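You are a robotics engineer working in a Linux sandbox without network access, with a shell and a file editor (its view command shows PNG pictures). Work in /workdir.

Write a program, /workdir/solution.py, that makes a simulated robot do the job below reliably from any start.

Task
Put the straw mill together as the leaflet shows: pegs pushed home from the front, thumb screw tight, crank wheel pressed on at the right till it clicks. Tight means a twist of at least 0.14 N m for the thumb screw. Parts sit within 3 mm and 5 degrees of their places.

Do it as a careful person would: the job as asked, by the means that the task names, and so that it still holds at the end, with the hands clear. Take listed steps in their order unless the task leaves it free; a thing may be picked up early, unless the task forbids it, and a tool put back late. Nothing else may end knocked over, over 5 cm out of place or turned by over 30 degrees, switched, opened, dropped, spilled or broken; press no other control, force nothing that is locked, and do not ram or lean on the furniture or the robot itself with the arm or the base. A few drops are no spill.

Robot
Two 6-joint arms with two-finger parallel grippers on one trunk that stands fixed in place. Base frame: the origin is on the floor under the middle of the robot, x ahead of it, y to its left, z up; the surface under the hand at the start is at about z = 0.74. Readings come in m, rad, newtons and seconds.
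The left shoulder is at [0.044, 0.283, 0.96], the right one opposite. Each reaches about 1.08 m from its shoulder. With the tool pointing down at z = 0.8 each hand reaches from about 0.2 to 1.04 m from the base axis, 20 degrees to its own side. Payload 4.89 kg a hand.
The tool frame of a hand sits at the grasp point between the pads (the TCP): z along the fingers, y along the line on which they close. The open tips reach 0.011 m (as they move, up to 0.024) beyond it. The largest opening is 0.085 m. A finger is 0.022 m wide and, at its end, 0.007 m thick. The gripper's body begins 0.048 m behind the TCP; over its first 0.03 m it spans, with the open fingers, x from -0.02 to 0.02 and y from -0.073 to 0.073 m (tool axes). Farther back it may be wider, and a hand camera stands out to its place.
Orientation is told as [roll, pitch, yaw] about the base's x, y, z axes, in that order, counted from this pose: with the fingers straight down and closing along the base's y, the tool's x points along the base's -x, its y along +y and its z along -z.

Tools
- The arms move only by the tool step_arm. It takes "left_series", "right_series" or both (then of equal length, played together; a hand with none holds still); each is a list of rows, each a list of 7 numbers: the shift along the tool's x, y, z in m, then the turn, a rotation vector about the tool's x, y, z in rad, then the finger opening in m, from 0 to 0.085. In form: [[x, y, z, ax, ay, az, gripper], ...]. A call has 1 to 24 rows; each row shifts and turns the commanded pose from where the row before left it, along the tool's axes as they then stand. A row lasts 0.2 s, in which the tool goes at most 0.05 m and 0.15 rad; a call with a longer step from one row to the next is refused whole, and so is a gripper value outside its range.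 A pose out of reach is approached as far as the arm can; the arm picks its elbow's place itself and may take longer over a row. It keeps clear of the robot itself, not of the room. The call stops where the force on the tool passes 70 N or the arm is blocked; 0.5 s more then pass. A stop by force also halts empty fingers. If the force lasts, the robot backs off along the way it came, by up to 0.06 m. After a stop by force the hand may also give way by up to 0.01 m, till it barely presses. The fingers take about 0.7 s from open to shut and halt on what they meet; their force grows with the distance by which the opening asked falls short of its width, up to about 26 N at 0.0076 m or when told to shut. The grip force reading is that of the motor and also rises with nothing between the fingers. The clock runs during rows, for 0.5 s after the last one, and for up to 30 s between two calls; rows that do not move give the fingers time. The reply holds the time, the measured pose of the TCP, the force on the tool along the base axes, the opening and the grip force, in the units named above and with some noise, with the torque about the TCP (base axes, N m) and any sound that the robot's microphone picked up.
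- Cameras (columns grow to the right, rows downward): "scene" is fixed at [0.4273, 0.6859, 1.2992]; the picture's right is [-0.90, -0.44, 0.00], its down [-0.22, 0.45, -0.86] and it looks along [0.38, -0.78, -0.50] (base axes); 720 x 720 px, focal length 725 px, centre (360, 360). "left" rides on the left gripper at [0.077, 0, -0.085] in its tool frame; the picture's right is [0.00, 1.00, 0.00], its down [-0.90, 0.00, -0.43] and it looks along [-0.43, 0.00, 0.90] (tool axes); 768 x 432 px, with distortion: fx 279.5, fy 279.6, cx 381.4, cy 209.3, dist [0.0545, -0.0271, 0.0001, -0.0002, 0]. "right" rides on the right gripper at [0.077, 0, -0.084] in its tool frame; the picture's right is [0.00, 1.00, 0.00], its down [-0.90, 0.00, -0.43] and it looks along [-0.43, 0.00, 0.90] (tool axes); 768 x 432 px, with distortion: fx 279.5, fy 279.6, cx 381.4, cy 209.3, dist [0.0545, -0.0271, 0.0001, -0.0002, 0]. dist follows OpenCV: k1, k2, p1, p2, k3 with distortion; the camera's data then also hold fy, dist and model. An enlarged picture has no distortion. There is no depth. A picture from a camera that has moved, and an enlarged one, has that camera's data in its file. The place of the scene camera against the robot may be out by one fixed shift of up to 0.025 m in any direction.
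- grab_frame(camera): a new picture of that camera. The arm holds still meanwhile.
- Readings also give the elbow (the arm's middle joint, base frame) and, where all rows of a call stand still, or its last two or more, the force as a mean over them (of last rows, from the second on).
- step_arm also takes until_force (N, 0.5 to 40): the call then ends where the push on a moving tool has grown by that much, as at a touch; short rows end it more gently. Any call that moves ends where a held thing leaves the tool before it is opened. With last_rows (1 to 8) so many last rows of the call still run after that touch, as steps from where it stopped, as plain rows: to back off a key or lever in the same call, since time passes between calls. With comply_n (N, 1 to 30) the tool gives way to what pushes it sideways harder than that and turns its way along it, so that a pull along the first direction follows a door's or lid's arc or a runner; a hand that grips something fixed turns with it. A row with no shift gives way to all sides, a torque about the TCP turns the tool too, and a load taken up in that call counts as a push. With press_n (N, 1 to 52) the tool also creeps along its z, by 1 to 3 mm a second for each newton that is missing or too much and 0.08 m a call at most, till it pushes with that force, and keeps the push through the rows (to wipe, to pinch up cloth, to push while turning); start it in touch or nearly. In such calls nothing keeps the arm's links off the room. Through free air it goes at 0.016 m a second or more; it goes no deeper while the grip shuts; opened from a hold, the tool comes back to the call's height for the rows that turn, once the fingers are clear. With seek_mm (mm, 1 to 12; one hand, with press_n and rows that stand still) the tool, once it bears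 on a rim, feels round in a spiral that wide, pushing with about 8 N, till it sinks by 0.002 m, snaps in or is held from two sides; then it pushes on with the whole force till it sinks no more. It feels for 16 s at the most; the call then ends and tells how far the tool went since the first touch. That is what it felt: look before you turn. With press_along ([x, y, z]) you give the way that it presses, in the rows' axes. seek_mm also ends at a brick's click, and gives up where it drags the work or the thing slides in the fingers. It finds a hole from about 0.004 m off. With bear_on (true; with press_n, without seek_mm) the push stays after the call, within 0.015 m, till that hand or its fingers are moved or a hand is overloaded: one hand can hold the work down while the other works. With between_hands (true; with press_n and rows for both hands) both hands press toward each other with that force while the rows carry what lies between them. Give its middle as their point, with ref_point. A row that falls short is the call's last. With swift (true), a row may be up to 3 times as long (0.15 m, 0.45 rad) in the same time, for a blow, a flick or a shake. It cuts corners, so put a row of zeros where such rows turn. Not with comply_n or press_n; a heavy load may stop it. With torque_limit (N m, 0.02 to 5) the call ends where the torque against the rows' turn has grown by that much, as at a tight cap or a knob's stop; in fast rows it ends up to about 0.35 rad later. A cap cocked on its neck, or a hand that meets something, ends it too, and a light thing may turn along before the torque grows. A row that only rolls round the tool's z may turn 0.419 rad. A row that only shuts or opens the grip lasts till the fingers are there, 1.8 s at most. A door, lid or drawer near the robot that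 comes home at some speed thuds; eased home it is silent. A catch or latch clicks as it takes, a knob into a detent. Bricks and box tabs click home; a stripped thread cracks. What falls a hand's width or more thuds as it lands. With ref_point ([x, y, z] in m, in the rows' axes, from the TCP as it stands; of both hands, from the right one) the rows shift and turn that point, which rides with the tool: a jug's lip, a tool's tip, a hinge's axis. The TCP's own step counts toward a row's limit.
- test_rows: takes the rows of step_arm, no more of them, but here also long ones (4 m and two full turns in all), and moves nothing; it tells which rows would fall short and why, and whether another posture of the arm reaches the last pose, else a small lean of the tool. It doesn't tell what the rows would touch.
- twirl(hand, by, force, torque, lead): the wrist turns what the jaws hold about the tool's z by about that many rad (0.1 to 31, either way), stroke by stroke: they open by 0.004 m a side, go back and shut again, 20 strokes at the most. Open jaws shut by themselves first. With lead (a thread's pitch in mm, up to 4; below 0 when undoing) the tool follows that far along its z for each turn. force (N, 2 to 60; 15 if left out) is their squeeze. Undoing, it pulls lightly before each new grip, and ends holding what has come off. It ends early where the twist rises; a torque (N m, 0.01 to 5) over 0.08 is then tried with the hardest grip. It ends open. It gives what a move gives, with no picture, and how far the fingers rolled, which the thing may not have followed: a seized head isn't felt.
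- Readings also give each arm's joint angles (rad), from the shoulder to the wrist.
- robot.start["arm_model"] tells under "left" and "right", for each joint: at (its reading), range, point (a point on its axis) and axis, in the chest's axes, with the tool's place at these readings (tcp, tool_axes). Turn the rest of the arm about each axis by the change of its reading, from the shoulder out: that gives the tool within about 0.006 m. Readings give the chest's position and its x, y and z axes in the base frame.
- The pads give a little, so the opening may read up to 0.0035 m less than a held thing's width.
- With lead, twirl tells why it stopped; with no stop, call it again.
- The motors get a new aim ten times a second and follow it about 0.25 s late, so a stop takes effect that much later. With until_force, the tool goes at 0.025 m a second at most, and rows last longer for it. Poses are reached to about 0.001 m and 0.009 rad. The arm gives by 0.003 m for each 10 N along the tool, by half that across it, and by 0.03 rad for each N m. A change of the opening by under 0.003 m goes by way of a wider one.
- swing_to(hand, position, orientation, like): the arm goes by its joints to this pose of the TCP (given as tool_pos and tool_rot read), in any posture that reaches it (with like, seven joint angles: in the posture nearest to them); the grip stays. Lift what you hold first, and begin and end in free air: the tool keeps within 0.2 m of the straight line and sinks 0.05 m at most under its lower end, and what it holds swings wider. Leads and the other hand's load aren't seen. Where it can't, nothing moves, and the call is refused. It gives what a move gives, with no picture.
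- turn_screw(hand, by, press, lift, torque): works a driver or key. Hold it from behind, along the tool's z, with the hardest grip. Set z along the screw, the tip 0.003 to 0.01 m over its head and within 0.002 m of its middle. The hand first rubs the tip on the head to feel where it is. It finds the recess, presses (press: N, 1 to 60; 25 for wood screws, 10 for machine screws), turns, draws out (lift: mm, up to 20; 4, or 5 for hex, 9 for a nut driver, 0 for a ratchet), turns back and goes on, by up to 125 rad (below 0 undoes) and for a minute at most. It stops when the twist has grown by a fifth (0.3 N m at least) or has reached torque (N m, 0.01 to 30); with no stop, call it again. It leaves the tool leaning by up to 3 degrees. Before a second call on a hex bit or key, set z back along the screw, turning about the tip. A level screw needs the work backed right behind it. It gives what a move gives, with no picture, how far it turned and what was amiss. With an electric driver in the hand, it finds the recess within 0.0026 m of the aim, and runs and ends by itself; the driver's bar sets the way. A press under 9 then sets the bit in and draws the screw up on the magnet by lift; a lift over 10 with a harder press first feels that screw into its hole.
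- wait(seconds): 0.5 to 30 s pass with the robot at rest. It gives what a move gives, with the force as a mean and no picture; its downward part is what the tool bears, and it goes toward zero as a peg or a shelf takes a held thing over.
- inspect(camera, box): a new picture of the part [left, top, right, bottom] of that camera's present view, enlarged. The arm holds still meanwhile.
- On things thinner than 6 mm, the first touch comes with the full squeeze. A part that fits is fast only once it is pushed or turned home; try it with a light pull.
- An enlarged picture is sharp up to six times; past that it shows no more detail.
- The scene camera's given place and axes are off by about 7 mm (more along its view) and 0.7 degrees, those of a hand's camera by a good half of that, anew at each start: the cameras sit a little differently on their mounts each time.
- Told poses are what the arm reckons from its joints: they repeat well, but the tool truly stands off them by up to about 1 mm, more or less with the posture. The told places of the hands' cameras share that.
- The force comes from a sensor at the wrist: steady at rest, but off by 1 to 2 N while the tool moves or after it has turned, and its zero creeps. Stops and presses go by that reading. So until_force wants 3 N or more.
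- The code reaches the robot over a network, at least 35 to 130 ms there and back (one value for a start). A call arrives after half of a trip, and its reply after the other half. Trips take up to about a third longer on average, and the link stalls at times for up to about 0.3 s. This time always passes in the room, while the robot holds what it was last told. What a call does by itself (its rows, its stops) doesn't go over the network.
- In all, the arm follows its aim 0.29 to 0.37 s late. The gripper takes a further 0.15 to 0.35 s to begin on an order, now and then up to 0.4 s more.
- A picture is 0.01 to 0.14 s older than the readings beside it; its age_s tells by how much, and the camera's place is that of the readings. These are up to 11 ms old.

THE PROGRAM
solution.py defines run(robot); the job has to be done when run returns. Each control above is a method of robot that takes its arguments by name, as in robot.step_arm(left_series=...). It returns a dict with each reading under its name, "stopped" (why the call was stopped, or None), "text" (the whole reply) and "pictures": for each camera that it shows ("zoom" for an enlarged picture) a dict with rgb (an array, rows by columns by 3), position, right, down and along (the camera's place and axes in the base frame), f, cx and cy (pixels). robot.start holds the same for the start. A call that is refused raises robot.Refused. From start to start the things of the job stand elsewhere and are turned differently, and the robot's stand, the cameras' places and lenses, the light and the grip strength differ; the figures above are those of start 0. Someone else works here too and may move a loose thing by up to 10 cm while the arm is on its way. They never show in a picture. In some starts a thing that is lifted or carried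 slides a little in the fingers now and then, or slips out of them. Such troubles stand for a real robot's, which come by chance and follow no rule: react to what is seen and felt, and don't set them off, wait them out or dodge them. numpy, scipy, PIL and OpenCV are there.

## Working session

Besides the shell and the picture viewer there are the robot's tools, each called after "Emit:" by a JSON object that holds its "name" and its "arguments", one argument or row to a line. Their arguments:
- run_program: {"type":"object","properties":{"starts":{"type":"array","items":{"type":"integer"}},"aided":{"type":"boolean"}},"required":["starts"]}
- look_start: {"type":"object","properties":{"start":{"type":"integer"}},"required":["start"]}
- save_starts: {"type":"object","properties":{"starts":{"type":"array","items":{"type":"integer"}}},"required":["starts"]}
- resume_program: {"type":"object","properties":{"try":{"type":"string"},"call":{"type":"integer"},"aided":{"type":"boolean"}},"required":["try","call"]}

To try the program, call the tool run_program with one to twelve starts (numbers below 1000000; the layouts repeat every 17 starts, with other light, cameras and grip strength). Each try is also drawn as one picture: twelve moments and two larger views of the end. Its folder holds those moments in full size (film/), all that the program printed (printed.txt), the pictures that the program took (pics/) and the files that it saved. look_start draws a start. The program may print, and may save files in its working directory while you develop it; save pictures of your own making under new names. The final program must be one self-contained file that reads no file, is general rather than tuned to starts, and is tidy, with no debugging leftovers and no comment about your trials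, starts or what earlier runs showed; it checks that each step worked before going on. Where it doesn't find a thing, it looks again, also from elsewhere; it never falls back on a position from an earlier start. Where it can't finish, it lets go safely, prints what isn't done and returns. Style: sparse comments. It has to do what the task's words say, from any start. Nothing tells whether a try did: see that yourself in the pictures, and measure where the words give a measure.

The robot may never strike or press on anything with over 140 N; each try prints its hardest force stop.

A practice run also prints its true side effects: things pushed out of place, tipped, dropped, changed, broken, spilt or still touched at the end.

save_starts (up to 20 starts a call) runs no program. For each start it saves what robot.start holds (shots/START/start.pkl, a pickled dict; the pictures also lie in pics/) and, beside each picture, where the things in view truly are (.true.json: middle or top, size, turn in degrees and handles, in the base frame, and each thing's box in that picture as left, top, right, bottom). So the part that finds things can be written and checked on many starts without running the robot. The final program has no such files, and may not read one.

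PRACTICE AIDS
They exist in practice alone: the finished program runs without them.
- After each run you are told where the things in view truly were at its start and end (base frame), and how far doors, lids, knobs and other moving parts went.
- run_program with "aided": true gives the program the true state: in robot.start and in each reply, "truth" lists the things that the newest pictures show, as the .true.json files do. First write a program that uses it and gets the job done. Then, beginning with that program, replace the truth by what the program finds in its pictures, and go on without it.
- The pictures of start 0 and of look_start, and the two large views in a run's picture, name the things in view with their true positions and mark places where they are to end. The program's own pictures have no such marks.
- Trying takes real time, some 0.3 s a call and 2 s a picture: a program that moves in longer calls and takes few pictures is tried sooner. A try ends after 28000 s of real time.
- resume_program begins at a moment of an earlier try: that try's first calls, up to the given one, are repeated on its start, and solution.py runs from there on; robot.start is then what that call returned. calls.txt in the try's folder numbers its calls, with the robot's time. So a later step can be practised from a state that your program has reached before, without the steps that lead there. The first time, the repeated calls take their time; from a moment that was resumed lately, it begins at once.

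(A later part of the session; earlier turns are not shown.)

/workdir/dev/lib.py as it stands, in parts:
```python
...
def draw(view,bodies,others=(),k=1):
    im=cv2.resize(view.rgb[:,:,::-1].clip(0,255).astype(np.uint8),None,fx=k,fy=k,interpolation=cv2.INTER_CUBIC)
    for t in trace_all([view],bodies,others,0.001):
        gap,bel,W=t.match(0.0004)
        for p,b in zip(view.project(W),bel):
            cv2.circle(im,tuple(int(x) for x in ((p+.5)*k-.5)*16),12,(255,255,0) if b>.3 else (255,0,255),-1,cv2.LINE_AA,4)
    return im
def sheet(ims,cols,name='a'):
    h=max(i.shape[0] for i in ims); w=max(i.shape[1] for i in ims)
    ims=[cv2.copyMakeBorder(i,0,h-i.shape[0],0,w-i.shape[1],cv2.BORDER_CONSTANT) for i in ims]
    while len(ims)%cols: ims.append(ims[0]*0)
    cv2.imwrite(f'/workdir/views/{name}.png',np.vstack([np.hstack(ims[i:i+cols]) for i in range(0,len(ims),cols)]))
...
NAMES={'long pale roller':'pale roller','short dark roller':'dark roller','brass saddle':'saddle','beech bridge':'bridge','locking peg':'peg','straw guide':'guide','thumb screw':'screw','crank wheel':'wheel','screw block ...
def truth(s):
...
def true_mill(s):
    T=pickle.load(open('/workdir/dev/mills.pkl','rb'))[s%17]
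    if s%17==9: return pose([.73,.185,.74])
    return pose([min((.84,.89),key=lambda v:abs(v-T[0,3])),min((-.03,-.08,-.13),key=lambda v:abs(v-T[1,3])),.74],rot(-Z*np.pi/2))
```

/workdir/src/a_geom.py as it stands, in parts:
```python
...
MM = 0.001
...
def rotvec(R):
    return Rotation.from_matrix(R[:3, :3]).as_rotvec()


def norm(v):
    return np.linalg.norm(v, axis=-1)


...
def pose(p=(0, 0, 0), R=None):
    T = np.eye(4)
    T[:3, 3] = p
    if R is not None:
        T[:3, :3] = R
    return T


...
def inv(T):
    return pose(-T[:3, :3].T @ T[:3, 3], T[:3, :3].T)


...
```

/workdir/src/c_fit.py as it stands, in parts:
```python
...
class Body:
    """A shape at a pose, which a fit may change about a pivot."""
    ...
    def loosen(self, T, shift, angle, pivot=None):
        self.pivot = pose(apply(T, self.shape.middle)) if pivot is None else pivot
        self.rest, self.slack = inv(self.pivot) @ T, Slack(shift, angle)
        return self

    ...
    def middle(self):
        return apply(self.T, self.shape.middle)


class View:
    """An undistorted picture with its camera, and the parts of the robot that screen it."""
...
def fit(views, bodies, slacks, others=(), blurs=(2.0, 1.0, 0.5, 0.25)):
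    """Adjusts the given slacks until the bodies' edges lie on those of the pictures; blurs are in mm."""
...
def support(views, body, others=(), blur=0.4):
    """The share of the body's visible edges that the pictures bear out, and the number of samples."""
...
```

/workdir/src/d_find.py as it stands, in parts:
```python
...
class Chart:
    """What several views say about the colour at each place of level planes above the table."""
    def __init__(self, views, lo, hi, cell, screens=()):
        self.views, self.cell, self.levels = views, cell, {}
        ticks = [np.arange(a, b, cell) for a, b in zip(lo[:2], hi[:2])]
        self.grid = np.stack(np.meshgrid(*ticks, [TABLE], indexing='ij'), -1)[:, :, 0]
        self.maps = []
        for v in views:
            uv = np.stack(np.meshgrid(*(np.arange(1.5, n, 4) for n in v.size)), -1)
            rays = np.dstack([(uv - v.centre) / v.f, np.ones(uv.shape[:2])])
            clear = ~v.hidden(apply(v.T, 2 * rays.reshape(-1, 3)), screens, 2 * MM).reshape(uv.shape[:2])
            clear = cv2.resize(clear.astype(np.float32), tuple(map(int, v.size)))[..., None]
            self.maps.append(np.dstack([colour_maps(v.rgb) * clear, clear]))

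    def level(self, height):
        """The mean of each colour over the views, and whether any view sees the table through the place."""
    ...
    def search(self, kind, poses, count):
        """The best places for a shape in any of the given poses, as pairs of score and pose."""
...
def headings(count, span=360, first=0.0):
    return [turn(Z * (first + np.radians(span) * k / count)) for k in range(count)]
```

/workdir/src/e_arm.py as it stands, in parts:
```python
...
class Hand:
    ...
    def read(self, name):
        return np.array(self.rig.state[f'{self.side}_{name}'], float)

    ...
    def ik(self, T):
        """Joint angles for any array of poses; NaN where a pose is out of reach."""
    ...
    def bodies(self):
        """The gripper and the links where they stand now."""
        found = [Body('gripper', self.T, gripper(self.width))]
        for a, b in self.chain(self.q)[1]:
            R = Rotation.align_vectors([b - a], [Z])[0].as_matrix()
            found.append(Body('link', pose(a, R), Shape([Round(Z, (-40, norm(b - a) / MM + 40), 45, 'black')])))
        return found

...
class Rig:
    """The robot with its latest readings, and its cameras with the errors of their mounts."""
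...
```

```bash
cd /workdir && cat src/e_arm.py dev/lib.py src/probe3.py dev/mont.py
```

```text
# ---------------------------------------------------------------- the arms

class Setback(Exception):
    """A step did not go as it should."""


def tip_reach(width):
    """How far the finger tips stand beyond the TCP at this opening."""
    return np.sqrt(0.0571 ** 2 - (width / 2 - 0.0052) ** 2) - 0.0328


def gripper(width):
    return gripper_shape(int(round(width / MM)))


@functools.lru_cache(None)
def gripper_shape(width):
    w, t, bow = width / 2, tip_reach(width * MM) / MM, 61.5 + 0.135 * width
    boxes = [((-11, 11), (w, w + 7), (t - 38, t)),
             ((-8, 8), (w + 7, w + 13.5), (t - 42, t - 6)),
             ((-13.5, 13.5), (w, w + 20), (t - 58, t - 38)),
             ((-9, 9), (w + 20, w + 31), (t - 58, t - 43)),
             ((-9, 9), (w + 20, (w + 31 + bow) / 2), (t - 75, t - 52)),
             ((-9, 9), (40, bow), (-95, t - 70)),
             ((-17.5, 17.5), (min(w, 14), w + 14), (-68, t - 58)),
             ((-17.5, 17.5), (-30, 30), (-68, -49)),
             ((-19.5, 19.5), (-45, 45), (-103, -68))]
    solids = [b for xs, ys, zs in boxes for b in mirrored(xs, ys, zs, 'black')]
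    fittings = [Box((-54, -30), (-18, 18), (-122, -84), 'black'), Box((64, 99), (-22, 22), (-116, -83), 'black'),
                Box((37, 52), (-7, 7), (-130, -112), 'black'), Box((52, 68), (-7, 7), (-122, -104), 'black')]
    return Shape(solids + fittings + [Round(Z, (-195, -103), 38, 'black')], pitch=8.0)


def segment_distance(P, a, b):
    k = np.clip((P - a) @ (b - a) / ((b - a) @ (b - a)), 0, 1)
    return norm(P - a - k[:, None] * (b - a))


class Hand:
    """One arm: its kinematics (the left arm mirrors the right), its readings and its moves."""
    LINK = 0.047

    def __init__(self, rig, side):
        self.rig, self.side = rig, side
        self.mirror = np.array([1.0, 1.0 if side == 'right' else -1.0, 1.0])
        model = rig.state['arm_model'][side]
        p, across = np.array(model['point']), np.array(model['axis'][1])
        self.shoulder = p[0] + rig.state['chest position']
        self.upper, self.fore = norm(np.cross(p[3] - p[0], across)), norm(np.cross(p[4] - p[3], across))
        self.offset, self.wrist = abs((p[5] - p[0]) @ across), norm(p[6] - p[5])
        self.length = norm(model['tcp'] - p[6])
        self.limits = np.delete(model['range'], 2, 0) + [0.08, -0.08]
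        self.limits[2, 0], self.limits[4] = 0.2, (0.45, np.pi - 0.45)
        self.camera = inv(self.T) @ camera_pose(rig.state['pictures'][side])
        self.home = pose(self.shoulder + self.mirror * [0.44, 0.0, 0.12], DOWN)
        self.opening, self.load, self.grip = OPEN, None, None

    def read(self, name):
        return np.array(self.rig.state[f'{self.side}_{name}'], float)

    @property
    def T(self):
        return pose(self.read('tool_pos'), Rotation.from_euler('xyz', self.read('tool_rot')).as_matrix() @ DOWN)

    @property
    def q(self):
        return np.delete(self.read('joint angles'), 2)

    @property
    def width(self):
        return float(self.read('width'))

    @property
    def force(self):
        return self.read('ft_force')

    def ik(self, T):
        """Joint angles for any array of poses; NaN where a pose is out of reach."""
        x, y, z = (T[..., :3, k] * self.mirror * self.mirror[k] for k in range(3))
        W = (T[..., :3, 3] - self.shoulder) * self.mirror - self.length * z
        with np.errstate(invalid='ignore'):
            pan = np.arctan2(W[..., 1], W[..., 0]) - np.arcsin(self.offset / norm(W[..., :2]))
            out = np.stack([np.cos(pan), np.sin(pan), 0 * pan], -1)
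            side = np.cross(Z, out)
            link = unit(np.cross(z, side))
            V = W - self.wrist * link
            u, v = (V * out).sum(-1), V[..., 2]
            elbow = np.arccos((u * u + v * v - self.upper ** 2 - self.fore ** 2) / (2 * self.upper * self.fore))
            lift = np.arctan2(u, v) - np.arctan2(self.fore * np.sin(elbow), self.upper + self.fore * np.cos(elbow))
            pitch = np.arctan2(-link[..., 2], (link * out).sum(-1))
            q = np.stack([pan, lift, elbow, lift + elbow - pitch, np.arccos((z * side).sum(-1)),
                          np.arctan2((y * link).sum(-1), -(x * link).sum(-1))], -1)
            good = ((q > self.limits[:, 0]) & (q < self.limits[:, 1])).all(-1) & (pitch > -1.6) & (pitch < 1.1)
        return np.where(good[..., None], q, np.nan)

    def chain(self, q):
        """The tool's pose and the arm's links, as pairs of end points."""
        out = np.array([np.cos(q[0]), np.sin(q[0]), 0])
        side = np.array([-out[1], out[0], 0])
        pitch = q[1] + q[2] - q[3]
        link, down = out * np.cos(pitch) - Z * np.sin(pitch), -out * np.sin(pitch) - Z * np.cos(pitch)
        z, b = side * np.cos(q[4]) + down * np.sin(q[4]), side * np.sin(q[4]) - down * np.cos(q[4])
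        x, y = b * np.sin(q[5]) - link * np.cos(q[5]), b * np.cos(q[5]) + link * np.sin(q[5])
        elbow = self.upper * (out * np.sin(q[1]) + Z * np.cos(q[1]))
        w1 = elbow + self.fore * (out * np.sin(q[1] + q[2]) + Z * np.cos(q[1] + q[2]))
        w2 = w1 + self.offset * side
        w3 = w2 + self.wrist * link
        links = [(elbow, w1), (w1 - 0.02 * side, w2), (w2 - 0.025 * link, w3), (w3 - 0.025 * z, w3 + 0.04 * z)]
        R = np.array([x, y, z]).T * np.outer(self.mirror, self.mirror)
        return pose(self.shoulder + (w3 + self.length * z) * self.mirror, R), self.shoulder + np.array(links) * self.mirror

    def bodies(self):
        """The gripper and the links where they stand now."""
        found = [Body('gripper', self.T, gripper(self.width))]
        for a, b in self.chain(self.q)[1]:
            R = Rotation.align_vectors([b - a], [Z])[0].as_matrix()
            found.append(Body('link', pose(a, R), Shape([Round(Z, (-40, norm(b - a) / MM + 40), 45, 'black')])))
        return found

    def play(self, poses, **options):
        """Runs through the poses, a row for each. Tells whether it got to the end unstopped."""
        rows, last = [], self.T
        for T in poses:
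            step, last = inv(last) @ T, T
            rows.append([float(v) for v in (*step[:3, 3], *rotvec(step), self.opening)])
        for part in np.array_split(np.array(rows), -(-len(rows) // 24)):
            if self.rig.call('step_arm', **{f'{self.side}_series': part.tolist()}, **options)['stopped']:
                return False
        return True

    def line(self, T, step=0.015, **options):
        still = [] if 'until_force' in options else [T]
        return self.play(straight(self.T, T, step) + still, **options)

    def set_opening(self, width):
        self.opening = float(np.clip(width, 0, OPEN))
        self.play([self.T] * 3)


def straight(A, B, step, angle=0.1):
    d, w = B[:3, 3] - A[:3, 3], rotvec(inv(A) @ B)
    n = int(max(norm(d) / step, norm(w) / angle)) + 1
    return [pose(A[:3, 3] + d * k / n, A[:3, :3] @ rot(w * k / n)) for k in range(1, n + 1)]


class Rig:
    """The robot with its latest readings, and its cameras with the errors of their mounts."""

    def __init__(self, robot):
        self.robot, self.state = robot, dict(robot.start)
        self.lenses = dict(robot.start['pictures'])
        self.mounts = {name: Slack(0.015, 0.015) if name == 'scene' else Slack(0.006, 0.01) for name in self.lenses}
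        self.hands = [Hand(self, 'right'), Hand(self, 'left')]

    def call(self, name, **arguments):
        try:
            reply = getattr(self.robot, name)(**arguments)
        except self.robot.Refused as refusal:
            raise Setback(f'{name} was refused: {refusal}')
        self.state.update(reply)
        return reply

    def other(self, hand):
        return self.hands[hand is self.hands[0]]

    def photo(self, camera, box):
        picture = self.call('inspect', camera=camera, box=[int(v) for v in box])['pictures']['zoom']
        return View(picture, self.mounts[camera], [b for h in self.hands for b in h.bodies()])

    def eye(self, hand):
        if hand is None:
            return camera_pose(self.lenses['scene']) @ self.mounts['scene'].T
        return hand.T @ hand.camera @ self.mounts[hand.side].T

    def shoot(self, hand, points, border=0.01):
        """An enlarged picture of the points by a hand's camera or, with no hand, by the scene camera."""
        camera = hand.side if hand else 'scene'
        lens = self.lenses[camera]
        size = np.array(lens['rgb'].shape[1::-1])
        C = apply(inv(self.eye(hand)), points)
        scale = lens['f'] / np.maximum(C[:, 2:], 0.02)
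        lo = np.clip(((C[:, :2] - border) * scale).min(0) + [lens['cx'], lens['cy']], 0, size)
        hi = np.clip(((C[:, :2] + border) * scale).max(0) + [lens['cx'], lens['cy']], 0, size)
        half = size * max(((hi - lo) / size).max(), 1 / 6) / 2
        middle = np.clip((lo + hi) / 2, half, size - half)
        return self.photo(camera, [*(middle - half), *(middle + half)])

import glob,os,json,pickle,sys
_src=''.join(open(f).read() for f in sorted(glob.glob('/workdir/src/[a-m]_*.py')))
open('/workdir/dev/_all.py','w').write(_src)
exec(compile(_src,'/workdir/dev/_all.py','exec'))
np.set_printoptions(precision=2,suppress=True,linewidth=170)
def draw(view,bodies,others=(),k=1):
    im=cv2.resize(view.rgb[:,:,::-1].clip(0,255).astype(np.uint8),None,fx=k,fy=k,interpolation=cv2.INTER_CUBIC)
    for t in trace_all([view],bodies,others,0.001):
        gap,bel,W=t.match(0.0004)
        for p,b in zip(view.project(W),bel):
            cv2.circle(im,tuple(int(x) for x in ((p+.5)*k-.5)*16),12,(255,255,0) if b>.3 else (255,0,255),-1,cv2.LINE_AA,4)
    return im
def sheet(ims,cols,name='a'):
    h=max(i.shape[0] for i in ims); w=max(i.shape[1] for i in ims)
    ims=[cv2.copyMakeBorder(i,0,h-i.shape[0],0,w-i.shape[1],cv2.BORDER_CONSTANT) for i in ims]
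    while len(ims)%cols: ims.append(ims[0]*0)
    cv2.imwrite(f'/workdir/views/{name}.png',np.vstack([np.hstack(ims[i:i+cols]) for i in range(0,len(ims),cols)]))
def dims(views,body,slacks,others=(),fixed=(),blur=0.0004,round_axis=None):
    """least squares offsets of each distinct face coordinate"""
    idx={id(s):6*i for i,s in enumerate(slacks)}; n0=6*len(slacks); keys={}; rows=[]
    vals=[sorted(set(np.abs(body.shape.edges[np.abs(body.shape.edges[:,3+a])<1e-6][:,a]*1000).round(2))) for a in range(3)]
    for t in trace_all(views,[body],others,0.002):
        terms,gap,w=t.equations(blur)
        g=terms[2][1][:,:3]@body.pivot[:3,:3].T@body.T[:3,:3]
        E=body.shape.edges
        for i in range(len(gap)):
            r={}
            for s,J in terms:
                if id(s) in idx:
                    for j in range(6): r[idx[id(s)]+j]=J[i,j]
            e=E[norm(E[:,:3]-t.P[i]).argmin()]
            if round_axis is None:
                if np.abs(e[3:6]).max()>0.9999:
                  for a in range(3):
                    key=('xyz'[a],round(abs(e[a])*1000,2))
                    if abs(e[3+a])<1e-6 and key not in fixed: r[n0+keys.setdefault(key,len(keys))]=g[i,a]*(np.sign(e[a]) or 1)
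            else:
                ax=round_axis; p=t.P[i]; rad=p-(p@ax)*ax
                rim=abs(unit(g[i])@ax)>0.01
                if rim:
                    key=('a',round(e[:3]@ax*1000,1),round(norm(e[:3]-(e[:3]@ax)*ax)*1000,0))
                    if key[:2] not in fixed: r[n0+keys.setdefault(key,len(keys))]=g[i]@ax
                key=('r',round(norm((e[:3]-(e[:3]@ax)*ax) if rim else rad)*1000,1),0)
                if key[:2] not in fixed: r[n0+keys.setdefault(key,len(keys))]=g[i]@unit(rad)
            rows.append((r,gap[i],w[i]))
    N=n0+len(keys); J=np.zeros((len(rows),N))
    for i,(r,_,_) in enumerate(rows):
        for k,v in r.items(): J[i,k]=v
    gap=np.array([r[1] for r in rows]); w=np.array([r[2] for r in rows])
    prior=np.r_[np.concatenate([s.sigma for s in slacks]),np.full(len(keys),0.002)]**-2.
    H=np.diag(prior)+J.T@(J*w[:,None]); x=np.linalg.solve(H,J.T@(gap*w)-prior*np.r_[np.concatenate([s.x for s in slacks]),np.zeros(len(keys))])
    sd=np.sqrt(np.diag(np.linalg.inv(H)))
    print(body.kind,'; '.join(f'{k[0]}{k[1]}{"/%d"%k[2] if len(k)>2 else ""}->{k[1]+x[n0+keys[k]]*1000:.2f}({sd[n0+keys[k]]*1000:.2f})' for k in sorted(keys) if sd[n0+keys[k]]<0.0005))
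NAMES={'long pale roller':'pale roller','short dark roller':'dark roller','brass saddle':'saddle','beech bridge':'bridge','locking peg':'peg','straw guide':'guide','thumb screw':'screw','crank wheel':'wheel','screw block':'block'}
def truth(s):
    T={}
    for c in ['scene','left','right']:
        for t in json.load(open(f'/workdir/shots/{s%17}/pics/000_{c}.true.json'))['things']: T[(t['name'],tuple(t['centre']))]=t
    out=[]
    for t in T.values():
        if t['name'] in NAMES:
            k=NAMES[t['name']]; R=rot(Z*np.radians(t['yaw']+(180 if 'roller' in k else 0)))
            out.append(Body(k,pose(np.array(t['centre'])-R@SHAPES[k].middle,R)))
    return out
def true_mill(s):
    T=pickle.load(open('/workdir/dev/mills.pkl','rb'))[s%17]
    if s%17==9: return pose([.73,.185,.74])
    return pose([min((.84,.89),key=lambda v:abs(v-T[0,3])),min((-.03,-.08,-.13),key=lambda v:abs(v-T[1,3])),.74],rot(-Z*np.pi/2))

import pickle
def run(robot):
    rig = Rig(robot)
    log = []
    for hand in rig.hands:
        for x, y, yaw in ((0.42, -0.12, 0.0), (0.72, -0.10, 0.3), (0.80, -0.36, 0.0), (0.58, -0.42, -0.3)):
            hand.line(pose(hand.mirror * [x, y, 1.07], rot(Z * yaw * hand.mirror[1]) @ DOWN), 0.04) if hand.side == 'left' or rig.hands[1].line(rig.hands[1].home, 0.04) else None
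            v = rig.photo(hand.side, [100, 0, 668, 320])
            log.append((hand.side, rig.state['pictures']['zoom'], {k: v for k, v in rig.state.items() if k != 'pictures'}))
        hand.line(hand.home, 0.04)
    rig.photo('scene', [0, 0, 720, 720])
    log.append(('scene', rig.state['pictures']['zoom'], {k: v for k, v in rig.state.items() if k != 'pictures'}))
    pickle.dump((robot.start, log), open('survey.pkl', 'wb'))
import sys, cv2, numpy as np
out,cols,w=sys.argv[1],int(sys.argv[2]),int(sys.argv[3])
ims=[cv2.imread(f) for f in sys.argv[4:]]
ims=[cv2.resize(i,(w,int(i.shape[0]*w/i.shape[1])),interpolation=cv2.INTER_AREA) for i in ims]
h=max(i.shape[0] for i in ims)
ims=[cv2.copyMakeBorder(i,0,h-i.shape[0],0,0,cv2.BORDER_CONSTANT) for i in ims]
for i,f in zip(ims,sys.argv[4:]): cv2.putText(i,f.split('/')[-1][:-4],(3,14),0,0.45,(0,255,255),1)
while len(ims)%cols: ims.append(ims[0]*0)
cv2.imwrite(out,np.vstack([np.hstack(ims[i:i+cols]) for i in range(0,len(ims),cols)]))
```

```bash
cd /workdir && python dev/mont.py views/a.png 4 480 shots/{0,1,3,6,8,9,12,15}/pics/000_scene.png; ls pics start0/pics; cat dev/g1.py dev/t.py; cat runs/007_start3/printed.txt | head -50
```

```text
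pics:

start0/pics:
000_left.json
000_left.png
000_right.json
000_right.png
000_scene.json
000_scene.png
from lib import *
log=pickle.load(open('/workdir/runs/006_start4/probe2.pkl','rb'))
ims=[]
for i,(T,w,p,q) in enumerate(log):
    v=View(p,Slack(0,0)); k=2.2 if i<5 else 1.1
    a,b=np.meshgrid((np.arange(528)-264)/k,(np.arange(528)-440)/k)
    P=a[...,None]*(Y if i<4 else X)+b[...,None]*Z
    im=sample(v.rgb,v.project(apply(T,P*MM)))[:,:,::-1]; im=(255*(im/255).clip(0,1)**.5).astype(np.uint8).copy()
    st=20 if i<5 else 40
    for g in range(-400,400,st):
        cv2.line(im,(int(264+g*k),0),(int(264+g*k),528),(0,160,0) if g else (0,0,255),1); cv2.line(im,(0,int(440+g*k)),(528,int(440+g*k)),(0,160,0) if g else (0,0,255),1)
        cv2.putText(im,str(g),(0,int(440+g*k)),0,.35,(255,0,0))
    ims.append(im); print(w)
sheet(ims,3)
import sys,pickle; sys.path.insert(0,'src')
from p0 import *
class R: pass
for st in (0,9,6):
  r=R(); r.start=pickle.load(open(f'shots/{st}/start.pkl','rb'))
  for side in ('left','right'):
    a=Arm(r,side); print(a.q,a.ik(a.T).round(3),(a.fk(a.q)-a.T).round(4)[:3,3], np.abs(a.fk(a.q)-a.T).max())
    m=r.start['arm_model'][side]
    q=a.q+np.random.randn(6)*.3; dq=np.insert(q,2,0)-m['at']; T=np.eye(4)
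    for d,p,ax in zip(dq,m['point'],m['axis']):
        T=T@pose(p)@pose(R=rot(np.array(ax)*d))@pose(-np.array(p))
    T=pose([0,0,.96])@T@pose(m['tcp'],np.array(m['tool_axes']).T)
    print(np.abs(T-a.fk(q)).max(), np.abs(a.ik(a.fk(q))-q).max())
r.start=pickle.load(open(f'shots/0/start.pkl','rb')); a=Arm(r,'right')
print(a.view_pose([.85,-.05,.8],.3,0,0).round(3))
```

View /workdir/views/a.png

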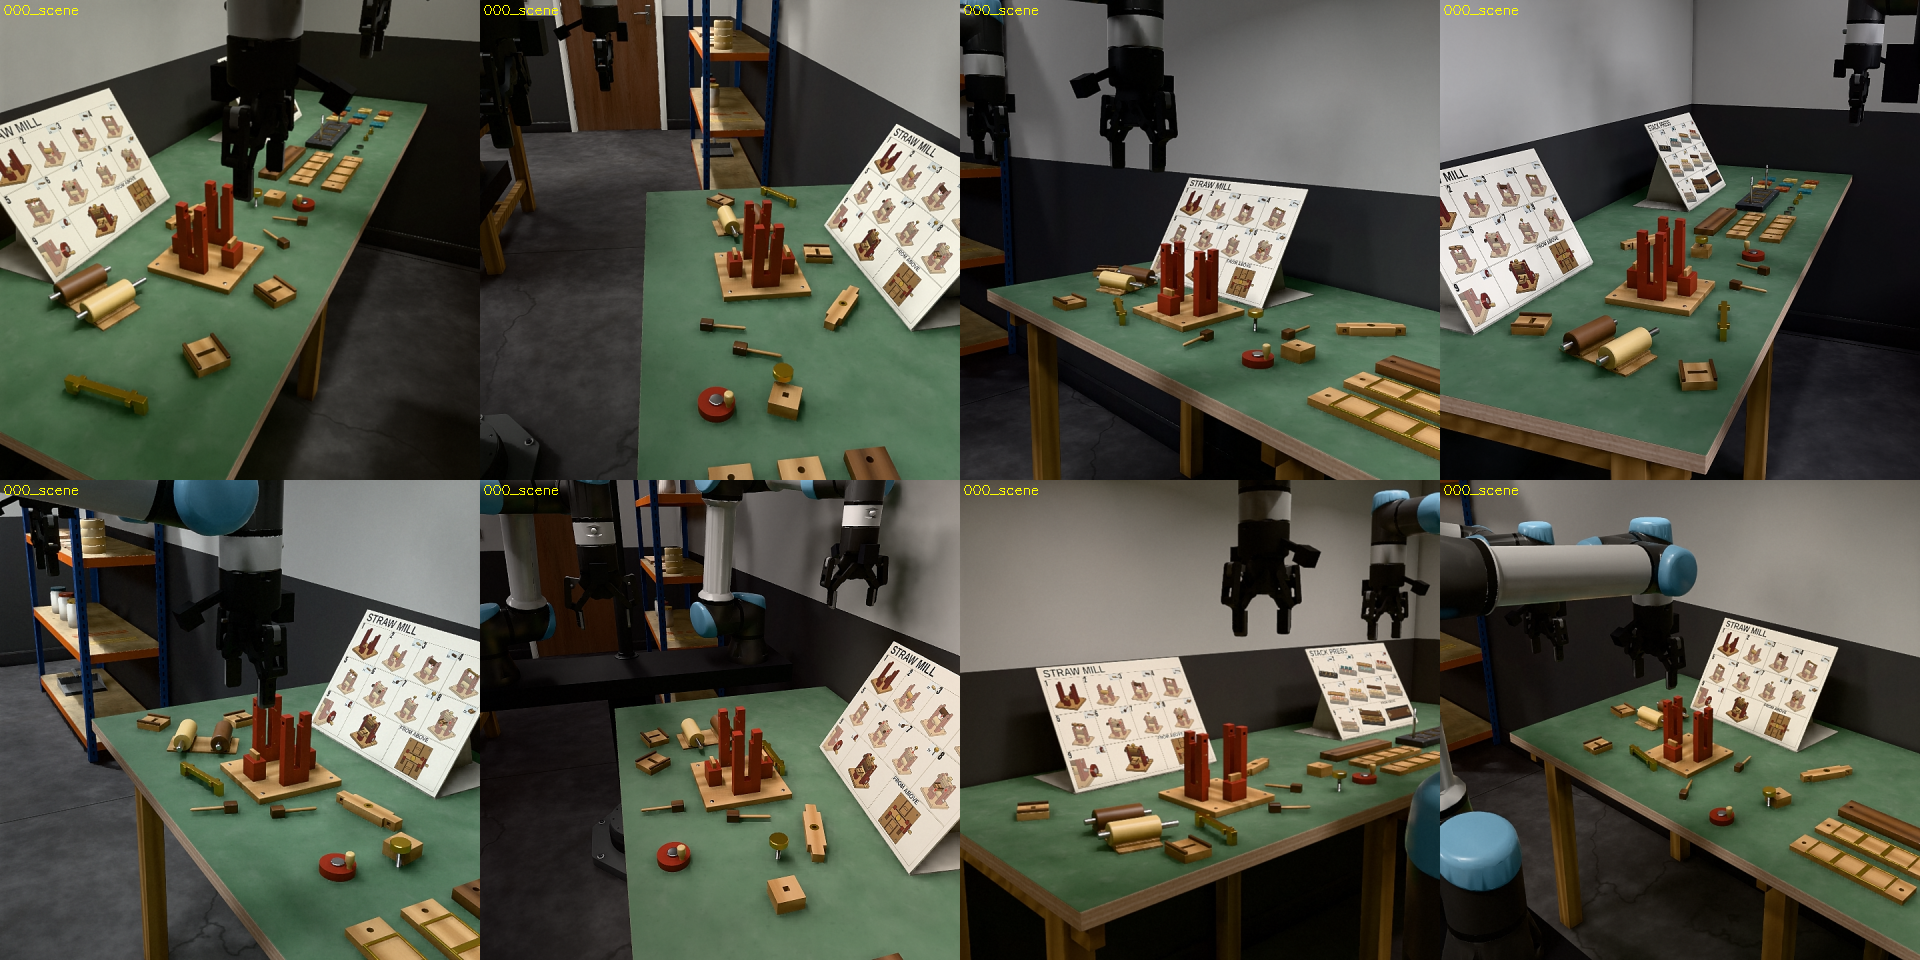

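View /workdir/start0/pics/000_scene.png

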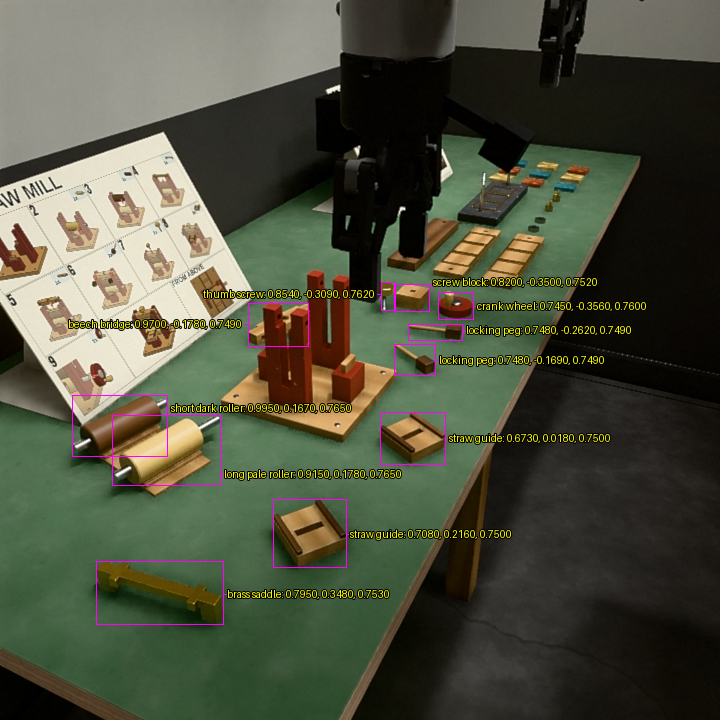

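```bash
cd /workdir/dev && cat > t2.py <<'E'
from lib import *
for s in range(17):
    M=true_mill(s)
    print(s,M[:2,3],' '.join(f"{b.kind.split()[0][:4]}({b.middle[0]:.2f},{b.middle[1]:.2f},{np.degrees(np.arctan2(b.T[1,0],b.T[0,0])):.0f}{',hi' if b.kind=='screw' and b.T[2,3]>.742 else ''})" for b in sorted(truth(s),key=lambda b:b.kind)))
T={}
for s in range(17):
  for c in ['scene','left','right']:
    for t in json.load(open(f'/workdir/shots/{s%17}/pics/000_{c}.true.json'))['things']:
        if t['name'] not in NAMES: T.setdefault(t['name'],{})[s]=t
for k in T: print(k,len(T[k]),list(T[k].values())[0] if 'leaf' in k or 'rest' in k else '')
E
python t2.py; cat ../runs/007_start3/calls.txt | head; ls ../runs/007_start3
```

```text
0 [ 0.84 -0.03] bloc(0.82,-0.35,-90) brid(0.97,-0.18,-105) dark(0.99,0.17,-109) guid(0.67,0.02,63) guid(0.71,0.22,54) pale(0.92,0.18,-99) peg(0.75,-0.17,-120) peg(0.75,-0.26,-79) sadd(0.80,0.35,6) scre(0.85,-0.31,88) whee(0.74,-0.36,71)
1 [ 0.84 -0.08] brid(0.98,-0.22,49) dark(0.88,0.15,-89) guid(0.80,0.29,-139) guid(0.99,-0.02,81) pale(0.80,0.14,-80) peg(0.74,-0.25,-104) peg(0.79,-0.32,-111) sadd(0.97,0.30,-54) scre(0.81,-0.40,-63) whee(0.70,-0.42,-34)
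2 [ 0.84 -0.08] bloc(0.80,-0.36,-60) brid(0.68,-0.48,179) dark(0.90,0.17,-112) guid(0.71,0.22,-73) guid(0.85,0.34,-15) pale(0.82,0.19,-102) peg(0.88,-0.24,84) peg(0.70,-0.30,-63) sadd(0.69,0.05,2) scre(0.80,-0.36,-150,hi) whee(0.72,-0.41,-75)
3 [ 0.89 -0.13] brid(1.09,-0.46,138) dark(0.96,0.15,-80) guid(0.72,0.09,179) guid(0.95,0.29,41) pale(0.89,0.12,-70) peg(0.78,-0.28,100) peg(0.97,-0.37,-87) sadd(0.77,-0.05,60) scre(0.92,-0.30,100) whee(0.80,-0.42,-93)
4 [ 0.89 -0.08] bloc(0.88,-0.42,-75) brid(0.72,-0.13,123) dark(1.01,0.12,-128) guid(0.77,0.24,25) guid(0.88,0.33,-2) pale(0.94,0.15,-118) peg(0.77,-0.24,-75) peg(0.94,-0.22,-88) sadd(0.80,0.09,-36) scre(0.88,-0.42,-165,hi) whee(0.79,-0.46,-41)
5 [ 0.84 -0.13] bloc(0.82,-0.45,-111) brid(0.93,-0.42,115) dark(0.90,0.12,-101) guid(1.01,0.11,-71) guid(0.68,0.23,129) pale(0.82,0.12,-91) peg(0.83,-0.29,52) peg(0.70,-0.34,-96) sadd(0.70,0.13,27) scre(0.82,-0.42,45) whee(0.71,-0.41,-118)
6 [ 0.89 -0.13] brid(1.06,-0.44,-122) dark(0.92,0.14,-111) guid(1.05,0.11,-74) guid(0.71,0.18,25) pale(0.84,0.15,-101) peg(0.73,-0.21,79) peg(0.75,-0.34,-106) sadd(0.73,-0.03,106) scre(0.89,-0.41,-175,hi) whee(0.77,-0.43,-20)
7 [ 0.84 -0.08] brid(0.66,-0.26,-72) dark(0.92,0.21,-75) guid(0.81,0.32,106) guid(0.96,0.06,13) pale(0.84,0.18,-65) peg(0.85,-0.24,-67) peg(0.86,-0.30,-81) sadd(0.69,0.11,-144) scre(0.85,-0.38,138) whee(0.76,-0.37,-94)
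8 [ 0.89 -0.03] bloc(0.93,-0.36,-78) brid(0.96,-0.23,102) dark(0.85,0.16,-125) guid(0.76,0.34,-140) guid(0.95,0.27,98) pale(0.78,0.19,-116) peg(0.71,-0.10,72) peg(0.84,-0.17,-105) sadd(0.74,0.01,103) scre(0.90,-0.38,-136) whee(0.81,-0.35,-66)
9 [0.73 0.18] brid(0.93,0.27,-19) dark(0.51,0.21,-0) guid(0.61,0.02,-146) guid(0.49,0.04,107) pale(0.53,0.13,9) peg(0.86,0.17,-16) peg(0.79,0.02,176) sadd(0.67,0.29,-179) scre(0.97,0.19,-88) whee(0.92,0.02,36)
10 [ 0.84 -0.03] brid(0.96,-0.28,-106) dark(0.83,0.16,-68) guid(0.81,0.27,-92) guid(0.65,0.18,63) pale(0.77,0.11,-58) peg(0.67,-0.13,62) peg(0.86,-0.24,-96) sadd(0.67,-0.04,-34) scre(0.89,-0.40,-46) whee(0.68,-0.34,-121)
11 [ 0.89 -0.03] bloc(0.90,-0.27,-89) brid(0.93,-0.39,-154) dark(0.89,0.25,-93) guid(0.71,0.07,-114) guid(0.87,0.38,-11) pale(0.81,0.24,-83) peg(0.89,-0.15,-95) peg(0.75,-0.20,-93) sadd(0.91,0.08,167) scre(0.90,-0.27,-179,hi) whee(0.76,-0.29,-99)
12 [ 0.84 -0.03] bloc(0.82,-0.35,-90) brid(0.95,-0.26,109) dark(0.82,0.23,-109) guid(0.65,0.21,-95) guid(1.00,0.30,152) pale(0.74,0.24,-99) peg(0.68,-0.08,142) peg(0.79,-0.18,-63) sadd(0.69,0.11,-11) scre(0.70,-0.27,-122) whee(0.71,-0.38,-119)
13 [ 0.84 -0.08] brid(0.91,-0.45,-179) dark(0.99,0.11,-99) guid(0.68,0.26,-61) guid(0.80,0.29,-70) pale(0.91,0.11,-90) peg(0.72,-0.21,-129) peg(0.93,-0.20,-77) sadd(0.78,0.14,42) scre(0.80,-0.35,1) whee(0.70,-0.32,-25)
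14 [ 0.84 -0.03] bloc(0.72,-0.21,-65) brid(0.68,-0.43,-162) dark(0.86,0.23,-116) guid(0.66,0.20,162) guid(0.68,0.39,-22) pale(0.78,0.25,-107) peg(0.83,-0.18,-120) peg(0.82,-0.25,-108) sadd(0.68,0.09,1) scre(0.72,-0.21,-155,hi) whee(0.83,-0.35,-113)
15 [ 0.89 -0.08] brid(1.00,-0.41,-28) dark(1.00,0.14,-96) guid(0.91,0.27,170) guid(0.70,0.13,87) pale(0.92,0.14,-86) peg(0.91,-0.22,-76) peg(0.71,-0.21,-62) sadd(0.74,-0.02,-103) scre(0.79,-0.39,23) whee(0.67,-0.35,-86)
16 [ 0.89 -0.03] bloc(0.86,-0.36,-82) brid(0.96,-0.26,98) dark(0.90,0.20,-66) guid(1.00,0.34,108) guid(0.87,0.33,82) pale(0.84,0.15,-57) peg(0.71,-0.09,65) peg(0.76,-0.18,-97) sadd(0.72,0.29,83) scre(0.86,-0.36,-172,hi) whee(0.78,-0.36,101)
beaded caul 6 
straw mill leaflet 1 {'name': 'straw mill leaflet', 'centre': [0.858, 0.498, 0.873], 'size': [0.42, 0.193, 0.265], 'yaw': -6.0, 'tilt': 0, 'foot_top_z': [0.74, 1.005], 'box': [587, 188, 806, 537]}
roller rest 2 {'name': 'roller rest', 'centre': [0.514, 0.17, 0.745], 'size': [0.08, 0.15, 0.01], 'yaw': 4.0, 'tilt': 0, 'foot_top_z': [0.74, 0.75], 'box': [485, 69, 574, 138]}
dark pressure bar 1 
1 2.7 s step_arm
2 5.2 s step_arm
3 5.2 s inspect
4 6.3 s step_arm
5 8.8 s step_arm
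6 8.9 s inspect
7 10.0 s step_arm
8 12.3 s step_arm
9 12.3 s inspect
10 13.4 s step_arm
calls.txt
film
film.png
pics
printed.txt
solution.py
survey.pkl
```

```bash
cd /workdir/dev && cat >> lib.py <<'E'
import time
class Fake:
    class Refused(Exception): pass
    def __init__(s,start): s.start=start
def fake_rig(s): return Rig(Fake(pickle.load(open(f'/workdir/shots/{s}/start.pkl','rb'))))
E
cat > s1.py <<'E'
from lib import *
ims=[]
for s in (17,2,3,5,6,9):
    start,log=pickle.load(open(f'/workdir/runs/007_start{s}/survey.pkl','rb'))
    rig=Rig(Fake(start)); views=[]
    for side,p,st in log:
        rig.state=st
        views.append(View(p,rig.mounts[side],[b for h in rig.hands for b in h.bodies()]))
        if s==17: print([np.abs(h.ik(h.T)-h.q).max().round(4) for h in rig.hands],end='')
    t=time.time()
    vs=[views[1],views[5],views[8]]
    ch=Chart(vs,(0.35,-0.6),(1.15,0.6),0.005)
    r=ch.search('mill',headings(12,180),2)
    M=true_mill(s)
    print(s,[(round(a,2),(T[:2,3]-M[:2,3])*1000,np.degrees(rotvec(inv(M)@T)[2]).round()) for a,T in r],round(time.time()-t,1))
    mill=Body('mill',r[0][1]); mill.loosen(mill.T,(.02,.02,.001),(0,0,.2))
    fit(views,[mill],[mill.slack,*rig.mounts.values()],blurs=(8,5,3,2)); fit(views,[mill],[mill.slack,*rig.mounts.values(),*[v.slack for v in views]],blurs=(1,.5,.3))
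    print('  ',(mill.T[:3,3]-M[:3,3])*1000,support(views,mill),round(time.time()-t,1))
    ch=Chart(views,mill.T[:2,3]-[.3,.48],mill.T[:2,3]+[.3,.48],0.0025,[mill])
    tr=truth(s)
    for k,z,n,span in (('pale roller',25,24,360),('dark roller',25,12,180),('saddle',0,24,180),('bridge',0,18,180),('peg',0,36,360),('screw',0,1,360),('guide',0,12,180),('wheel',0,12,360),('block',0,6,90)):
        r=ch.search(k,[pose(Z*z*MM)@h for h in headings(n,span)],5)
        print('  ',k,' '.join(f"{a:.2f}"+''.join(f"*({norm(b.T[:2,3]-T[:2,3])*1000:.0f},{np.degrees(rotvec(inv(b.T)@T)[2]):.0f})" for b in tr if b.kind==k and norm(b.T[:2,3]-T[:2,3])<.02) for a,T in r),round(time.time()-t,1))
    c=ch.level(0.015)[0]; pal=np.array([[0,90,0],[0,0,255],[20,50,110],[60,130,200],[150,230,230],[0,200,200],[255,255,255],[60,0,0]])
    ims.append(np.tensordot(c,pal,(0,0)).clip(0,255).astype(np.uint8)[::-1,::-1].copy())
sheet([cv2.resize(i,None,fx=1.6,fy=1.6) for i in ims],3)
E
sed -i 's/clear = ~v.hidden(apply(v.T, 2 \* rays.reshape(-1, 3)), screens, 2 \* MM)/clear = ~v.hidden(apply(v.T, 2 * rays.reshape(-1, 3)), screens, 2 * MM)/' ../src/d_find.py; python s1.py
```

```text
[np.float64(0.2871), np.float64(0.2917)][np.float64(0.3568), np.float64(0.2912)][np.float64(0.3636), np.float64(0.2912)][np.float64(0.2881), np.float64(0.2914)][np.float64(0.2943), np.float64(0.2882)][np.float64(0.2939), np.float64(0.3557)][np.float64(0.2939), np.float64(0.3621)][np.float64(0.2941), np.float64(0.2898)][np.float64(0.2941), np.float64(0.2916)]17 [(0.56, array([-30., -10.]), np.float64(180.0)), (0.46, array([-55., -15.]), np.float64(90.0))] 1.5
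   [-22.72  -0.78   0.05] (0.8944417446412324, 947) 2.4
   pale roller 0.40 0.38 0.38 0.37 0.37 5.2
   dark roller 0.52 0.52 0.50 0.50 0.49 5.6
   saddle 0.81 0.74 0.64 0.61 0.60*(10,9) 6.4
   bridge 0.80 0.65 0.64 0.63 0.53 7.0
   peg 0.71*(17,10) 0.69*(16,9) 0.55 0.53 0.52 8.3
   screw 0.83 0.79 0.79 0.78 0.76 8.4
   guide 0.73 0.70 0.70 0.68 0.66 9.1
   wheel 0.84 0.36 0.34 0.29 0.28 9.6
   block 0.92 0.78 0.74 0.72 0.66 9.7
2 [(0.54, array([-20., -25.]), np.float64(180.0)), (0.45, array([-30., -50.]), np.float64(180.0))] 1.5
   [-14.09 -18.28   0.06] (0.9719259762124389, 1209) 2.3
   pale roller 0.60 0.54 0.52*(14,162) 0.44 0.41 5.1
   dark roller 0.62 0.61 0.60 0.58 0.58 5.5
   saddle 0.79 0.71 0.58 0.57 0.57 6.4
   bridge 0.93 0.66 0.65 0.65 0.62 7.0
   peg 0.75*(10,3) 0.66*(7,-4) 0.55 0.54 0.54 8.3
   screw 0.84 0.81 0.80 0.79 0.75 8.5
   guide 0.63 0.62 0.61 0.61 0.60 9.1
   wheel 0.72 0.48 0.36 0.35 0.34 9.7
   block 0.84 0.71 0.68 0.67 0.65 9.8
3 [(0.52, array([-10.,  35.]), np.float64(90.0)), (0.52, array([-35.,  35.]), np.float64(90.0))] 1.5
   [-22.74  26.35   0.09] (0.6724562399865924, 1142) 2.3
   pale roller 0.53 0.51 0.50 0.47 0.47 5.0
   dark roller 0.71 0.70 0.69 0.66 0.65 5.4
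   saddle 0.81 0.80 0.77 0.66 0.60 6.3
   bridge 0.75 0.70 0.65 0.63 0.62 6.9
   peg 0.61 0.59 0.58 0.57 0.56 8.2
   screw 0.85 0.72 0.69 0.67 0.64 8.4
   guide 0.67 0.66 0.65 0.63 0.62 9.0
   wheel 0.65 0.62 0.32 0.31 0.31 9.5
   block 0.85 0.75 0.75 0.74 0.74 9.7
5 [(0.52, array([ -5., -15.]), np.float64(180.0)), (0.5, array([ -5., -40.]), np.float64(90.0))] 1.5
   [ -0.69 -14.71   0.02] (0.9614889686953931, 1181) 2.3
   pale roller 0.56 0.53 0.53*(18,-14) 0.50 0.43 5.1
   dark roller 0.71 0.70 0.64 0.60 0.60 5.6
   saddle 0.76*(7,-4) 0.66 0.66*(18,-4) 0.62 0.62 6.4
   bridge 0.76*(13,5) 0.74 0.72 0.68 0.64 7.1
   peg 0.63 0.59 0.56 0.55 0.55 8.6
   screw 0.82 0.81 0.81 0.80 0.77 8.7
   guide 0.73 0.68*(14,-9) 0.68 0.65 0.64 9.4
   wheel 0.53*(11,-2) 0.52 0.36 0.34 0.33 10.0
   block 0.81 0.72 0.72 0.71 0.70 10.2
6 [(0.52, array([ -5., 220.]), np.float64(90.0)), (0.49, array([-10., 250.]), np.float64(105.0))] 1.8
   [-10.16 214.33   0.2 ] (0.2969464923962298, 1167) 2.7
   pale roller 0.36 0.36 0.35 0.34 0.33 5.9
   dark roller 0.56 0.56 0.55 0.54 0.53 6.4
   saddle 0.87 0.82 0.81*(17,-1) 0.69 0.64 7.3
   bridge 0.72 0.68 0.66 0.65 0.65 8.1
   peg 0.62 0.62 0.56 0.55 0.55 9.5
   screw 0.71 0.62 0.45 0.42 0.42 9.6
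   guide 0.73 0.69 0.66 0.62 0.57 10.3
   wheel 0.36 0.32 0.31 0.30 0.30 10.8
   block 0.72 0.70 0.70 0.67 0.66 11.0
9 [(0.57, array([  0., -10.]), np.float64(0.0)), (0.42, array([ 25., -10.]), np.float64(0.0))] 1.7
   [-8.69 -9.65 -0.01] (0.9440231048310374, 1257) 2.8
   pale roller 0.53*(20,171) 0.43 0.43 0.34 0.33*(18,-159) 5.9
   dark roller 0.49 0.49 0.46 0.45 0.45 6.4
   saddle 0.70*(16,179) 0.58 0.52 0.43 0.42 7.4
   bridge 0.93*(17,179) 0.69 0.65 0.64 0.63 8.1
   peg 0.74 0.74*(19,6) 0.54 0.52 0.51 9.3
   screw 0.90*(15,88) 0.63 0.59 0.58 0.56 9.5
   guide 0.74*(16,-2) 0.69*(16,176) 0.58 0.57 0.55 10.2
   wheel 0.76*(16,-6) 0.32 0.30 0.27 0.26 10.7
   block 0.68 0.67 0.66 0.65 0.64 10.9
```

```bash
cd /workdir/dev && cat ../runs/007_start2/printed.txt; sed -n 1,200p ../src/p0.py | grep -n -A28 "class Arm"; cat > t3.py <<'E'
from lib import *
np.set_printoptions(precision=4)
start,log=pickle.load(open(f'/workdir/runs/007_start2/survey.pkl','rb'))
s2=pickle.load(open(f'/workdir/shots/2/start.pkl','rb'))
for k in start:
    if k not in('pictures','text','arm_model'): print(k,start[k],s2.get(k))
print(start['arm_model']['right'])
print(start['pictures']['scene']['position'],s2['pictures']['scene']['position'],log[-1][1]['position'])
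rig=Rig(Fake(start)); h=rig.hands[0]; print(h.shoulder,h.upper,h.fore,h.offset,h.wrist,h.length,h.q,h.ik(h.T))
print({k:v for k,v in log[0][1].items() if k!='rgb'})
E
python t3.py
```

```text
18:class Arm:
19-    def __init__(s, robot, side):
20-        s.robot, s.side = robot, side
21-        s.m = 1.0 if side == 'right' else -1.0
22-        s.r = robot.start
23-        p = robot.start['pictures'][side]
24-        s.mount = inv(s.T) @ pose(p['position'], np.array([p['right'], p['down'], p['along']]).T)
25-        s.cmd = s.T
26-    @property
27-    def T(s):
28-        return pose(s.r[s.side + '_tool_pos'], Rotation.from_euler('xyz', s.r[s.side + '_tool_rot']).as_matrix() @ DOWN)
29-    @property
30-    def q(s): return np.delete(s.r[s.side + '_joint angles'], 2)
31-    def ik(s, T):
32-        M = np.diag([1, s.m, 1]); R = M @ T[:3, :3] @ M; p = M @ T[:3, 3] - [0.06, -0.42, 0.96]
33-        z = R[:, 2]; W = p - 0.2421 * z
34-        q1 = np.arctan2(W[1], W[0]) - np.arcsin(0.134 / np.hypot(W[0], W[1]))
35-        r = np.array([np.cos(q1), np.sin(q1), 0]); n = np.cross(Z, r)
36-        a = unit(np.cross(z, n)); V = W - 0.1 * a
37-        u, v = V @ r, V[2]
38-        c = (u * u + v * v - .425 ** 2 - .392 ** 2) / (2 * .425 * .392)
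39-        if abs(c) > 0.995: return None
40-        q3 = np.arccos(c); q2 = np.arctan2(u, v) - np.arctan2(.392 * np.sin(q3), .425 + .392 * c)
41-        phi = np.arctan2(-a[2], a @ r); q4 = q2 + q3 - phi
42-        q5 = np.arccos(z @ n)
43-        q6 = np.arctan2(R[:, 1] @ a, -R[:, 0] @ a)
44-        return np.array([q1, q2, q3, q4, q5, q6])
45-    def fk(s, q):
46-        r = np.array([np.cos(q[0]), np.sin(q[0]), 0]); n = np.cross(Z, r)
stopped None None
clock 0.0 0.0
left_tool_pos [0.5842, 0.1231, 1.1052] [0.5842, 0.1231, 1.1052]
left_tool_rot [0.0, 0.0, 0.0] [0.0, 0.0, 0.0]
left_ft_force [0.0, 0.0, 0.0] [0.0, 0.0, 0.0]
left_moment [0.0, 0.0, 0.0] [0.0, 0.0, 0.0]
left_width 0.0851 0.0851
left_gripper_force 0.1 0.1
left_joint angles [0.291, 0.229, 0.0, 1.41, 1.639, 1.571, 0.291] [0.291, 0.229, 0.0, 1.41, 1.639, 1.571, 0.291]
left_elbow [0.1498, 0.3861, 1.3739] [0.1498, 0.3861, 1.3739]
right_tool_pos [0.5614, -0.4084, 1.0658] [0.5614, -0.4084, 1.0658]
right_tool_rot [0.0, 0.0, 0.0] [0.0, 0.0, 0.0]
right_ft_force [0.0, 0.0, 0.0] [0.0, 0.0, 0.0]
right_moment [0.0, 0.0, 0.0] [0.0, 0.0, 0.0]
right_width 0.0851 0.0851
right_gripper_force 0.0 0.0
right_joint angles [-0.246, -0.002, 0.0, 1.772, 1.77, 1.571, -0.246] [-0.246, -0.002, 0.0, 1.772, 1.77, 1.571, -0.246]
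right_elbow [0.061, -0.413, 1.3849] [0.061, -0.413, 1.3849]
chest position [0.0, 0.0, 0.9599] [0.0, 0.0, 0.9599]
chest axes [[1.0, 0.0, 0.0], [0.0, 1.0, 0.0], [0.0, 0.0, 1.0]] [[1.0, 0.0, 0.0], [0.0, 1.0, 0.0], [0.0, 0.0, 1.0]]
{'at': [-0.24696, -0.00227, 0.0, 1.77116, 1.76889, 1.57097, -0.24662], 'range': [[-2.96706, 2.96706], [-1.65806, 1.95477], [0.0, 0.0], [0.03491, 2.86234], [-1.15192, 4.76475], [-2.96706, 2.96706], [-3.05433, 3.05433]], 'point': [[0.06, -0.42, 0.0], [0.0937, -0.2862, 0.0], [0.0937, -0.2862, 0.0], [0.0608, -0.413, 0.425], [0.4334, -0.5069, 0.3479], [0.4645, -0.3838, 0.3479], [0.5615, -0.4082, 0.2479]], 'axis': [[0.0, 0.0, 1.0], [0.2445, 0.9697, 0.0], [0.0, 0.0, 0.0], [0.2445, 0.9697, 0.0], [-0.2445, -0.9697, 0.0], [-0.9697, 0.2445, -0.0001], [0.0001, -0.0002, -1.0]], 'slides': [False, False, False, False, False, False, False], 'tcp': [0.5615, -0.4083, 0.1059], 'tool_axes': [[-1.0, 0.0004, -0.0001], [0.0004, 1.0, -0.0002], [0.0001, -0.0002, -1.0]]}
[ 0.3079 -0.8902  1.1469] [ 0.3079 -0.8902  1.1469] [ 0.3079 -0.8902  1.1469]
[ 0.06   -0.42    0.9599] 0.42502192681301465 0.3919279043020442 0.13400339000000003 0.14143677032511734 0.14200003521126325 [-0.246 -0.002  1.772  1.77   1.571 -0.246] [-0.2473 -0.0183  2.0579  2.0395  1.5708 -0.2473]
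{'position': array([ 0.3435, -0.1199,  1.1558]), 'right': array([-0.0004,  1.    ,  0.0009]), 'down': array([ 0.9027, -0.0001,  0.4303]), 'along': array([ 0.4303,  0.0009, -0.9027]), 'f': 385.3, 'cx': 379.9, 'cy': 283.4, 'age_s': 0.034}
```

```bash
cd /workdir/dev && python - <<'E'
import re
p='/workdir/src/e_arm.py'; s=open(p).read()
s=s.replace("""        p, across = np.array(model['point']), np.array(model['axis'][1])
""","""        p, axes = np.array(model['point']), np.array(model['axis'])
""").replace("""norm(np.cross(p[3] - p[0], across)), norm(np.cross(p[4] - p[3], across))""","norm(np.cross(p[3] - p[0], axes[1])), norm(np.cross(p[4] - p[3], axes[1]))").replace("""abs((p[5] - p[0]) @ across), norm(p[6] - p[5])
        self.length = norm(model['tcp'] - p[6])""","""abs((p[5] - p[0]) @ axes[1]), abs((p[6] - p[5]) @ axes[5])
        self.length = abs((model['tcp'] - p[5]) @ axes[6])""")
open(p,'w').write(s)
E
cat > t3.py <<'E'
from lib import *
s=2
start,log=pickle.load(open(f'/workdir/runs/007_start{s}/survey.pkl','rb'))
rig=Rig(Fake(start)); views=[]
for side,p,st in log:
    rig.state=st
    views.append(View(p,rig.mounts[side],[b for h in rig.hands for b in h.bodies()]))
    print([np.abs(h.ik(h.T)-h.q).max().round(4) for h in rig.hands])
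B=truth(s)+[Body('mill',true_mill(s))]
sheet([draw(views[i],B) for i in (1,5,2,8)],2)
E
python t3.py
```

```text
[np.float64(0.0022), np.float64(0.001)]
[np.float64(0.0009), np.float64(0.0013)]
[np.float64(0.0015), np.float64(0.0014)]
[np.float64(0.0014), np.float64(0.0013)]
[np.float64(0.0007), np.float64(0.001)]
[np.float64(0.001), np.float64(0.0019)]
[np.float64(0.0013), np.float64(0.0012)]
[np.float64(0.0011), np.float64(0.0012)]
[np.float64(0.0013), np.float64(0.0009)]
```

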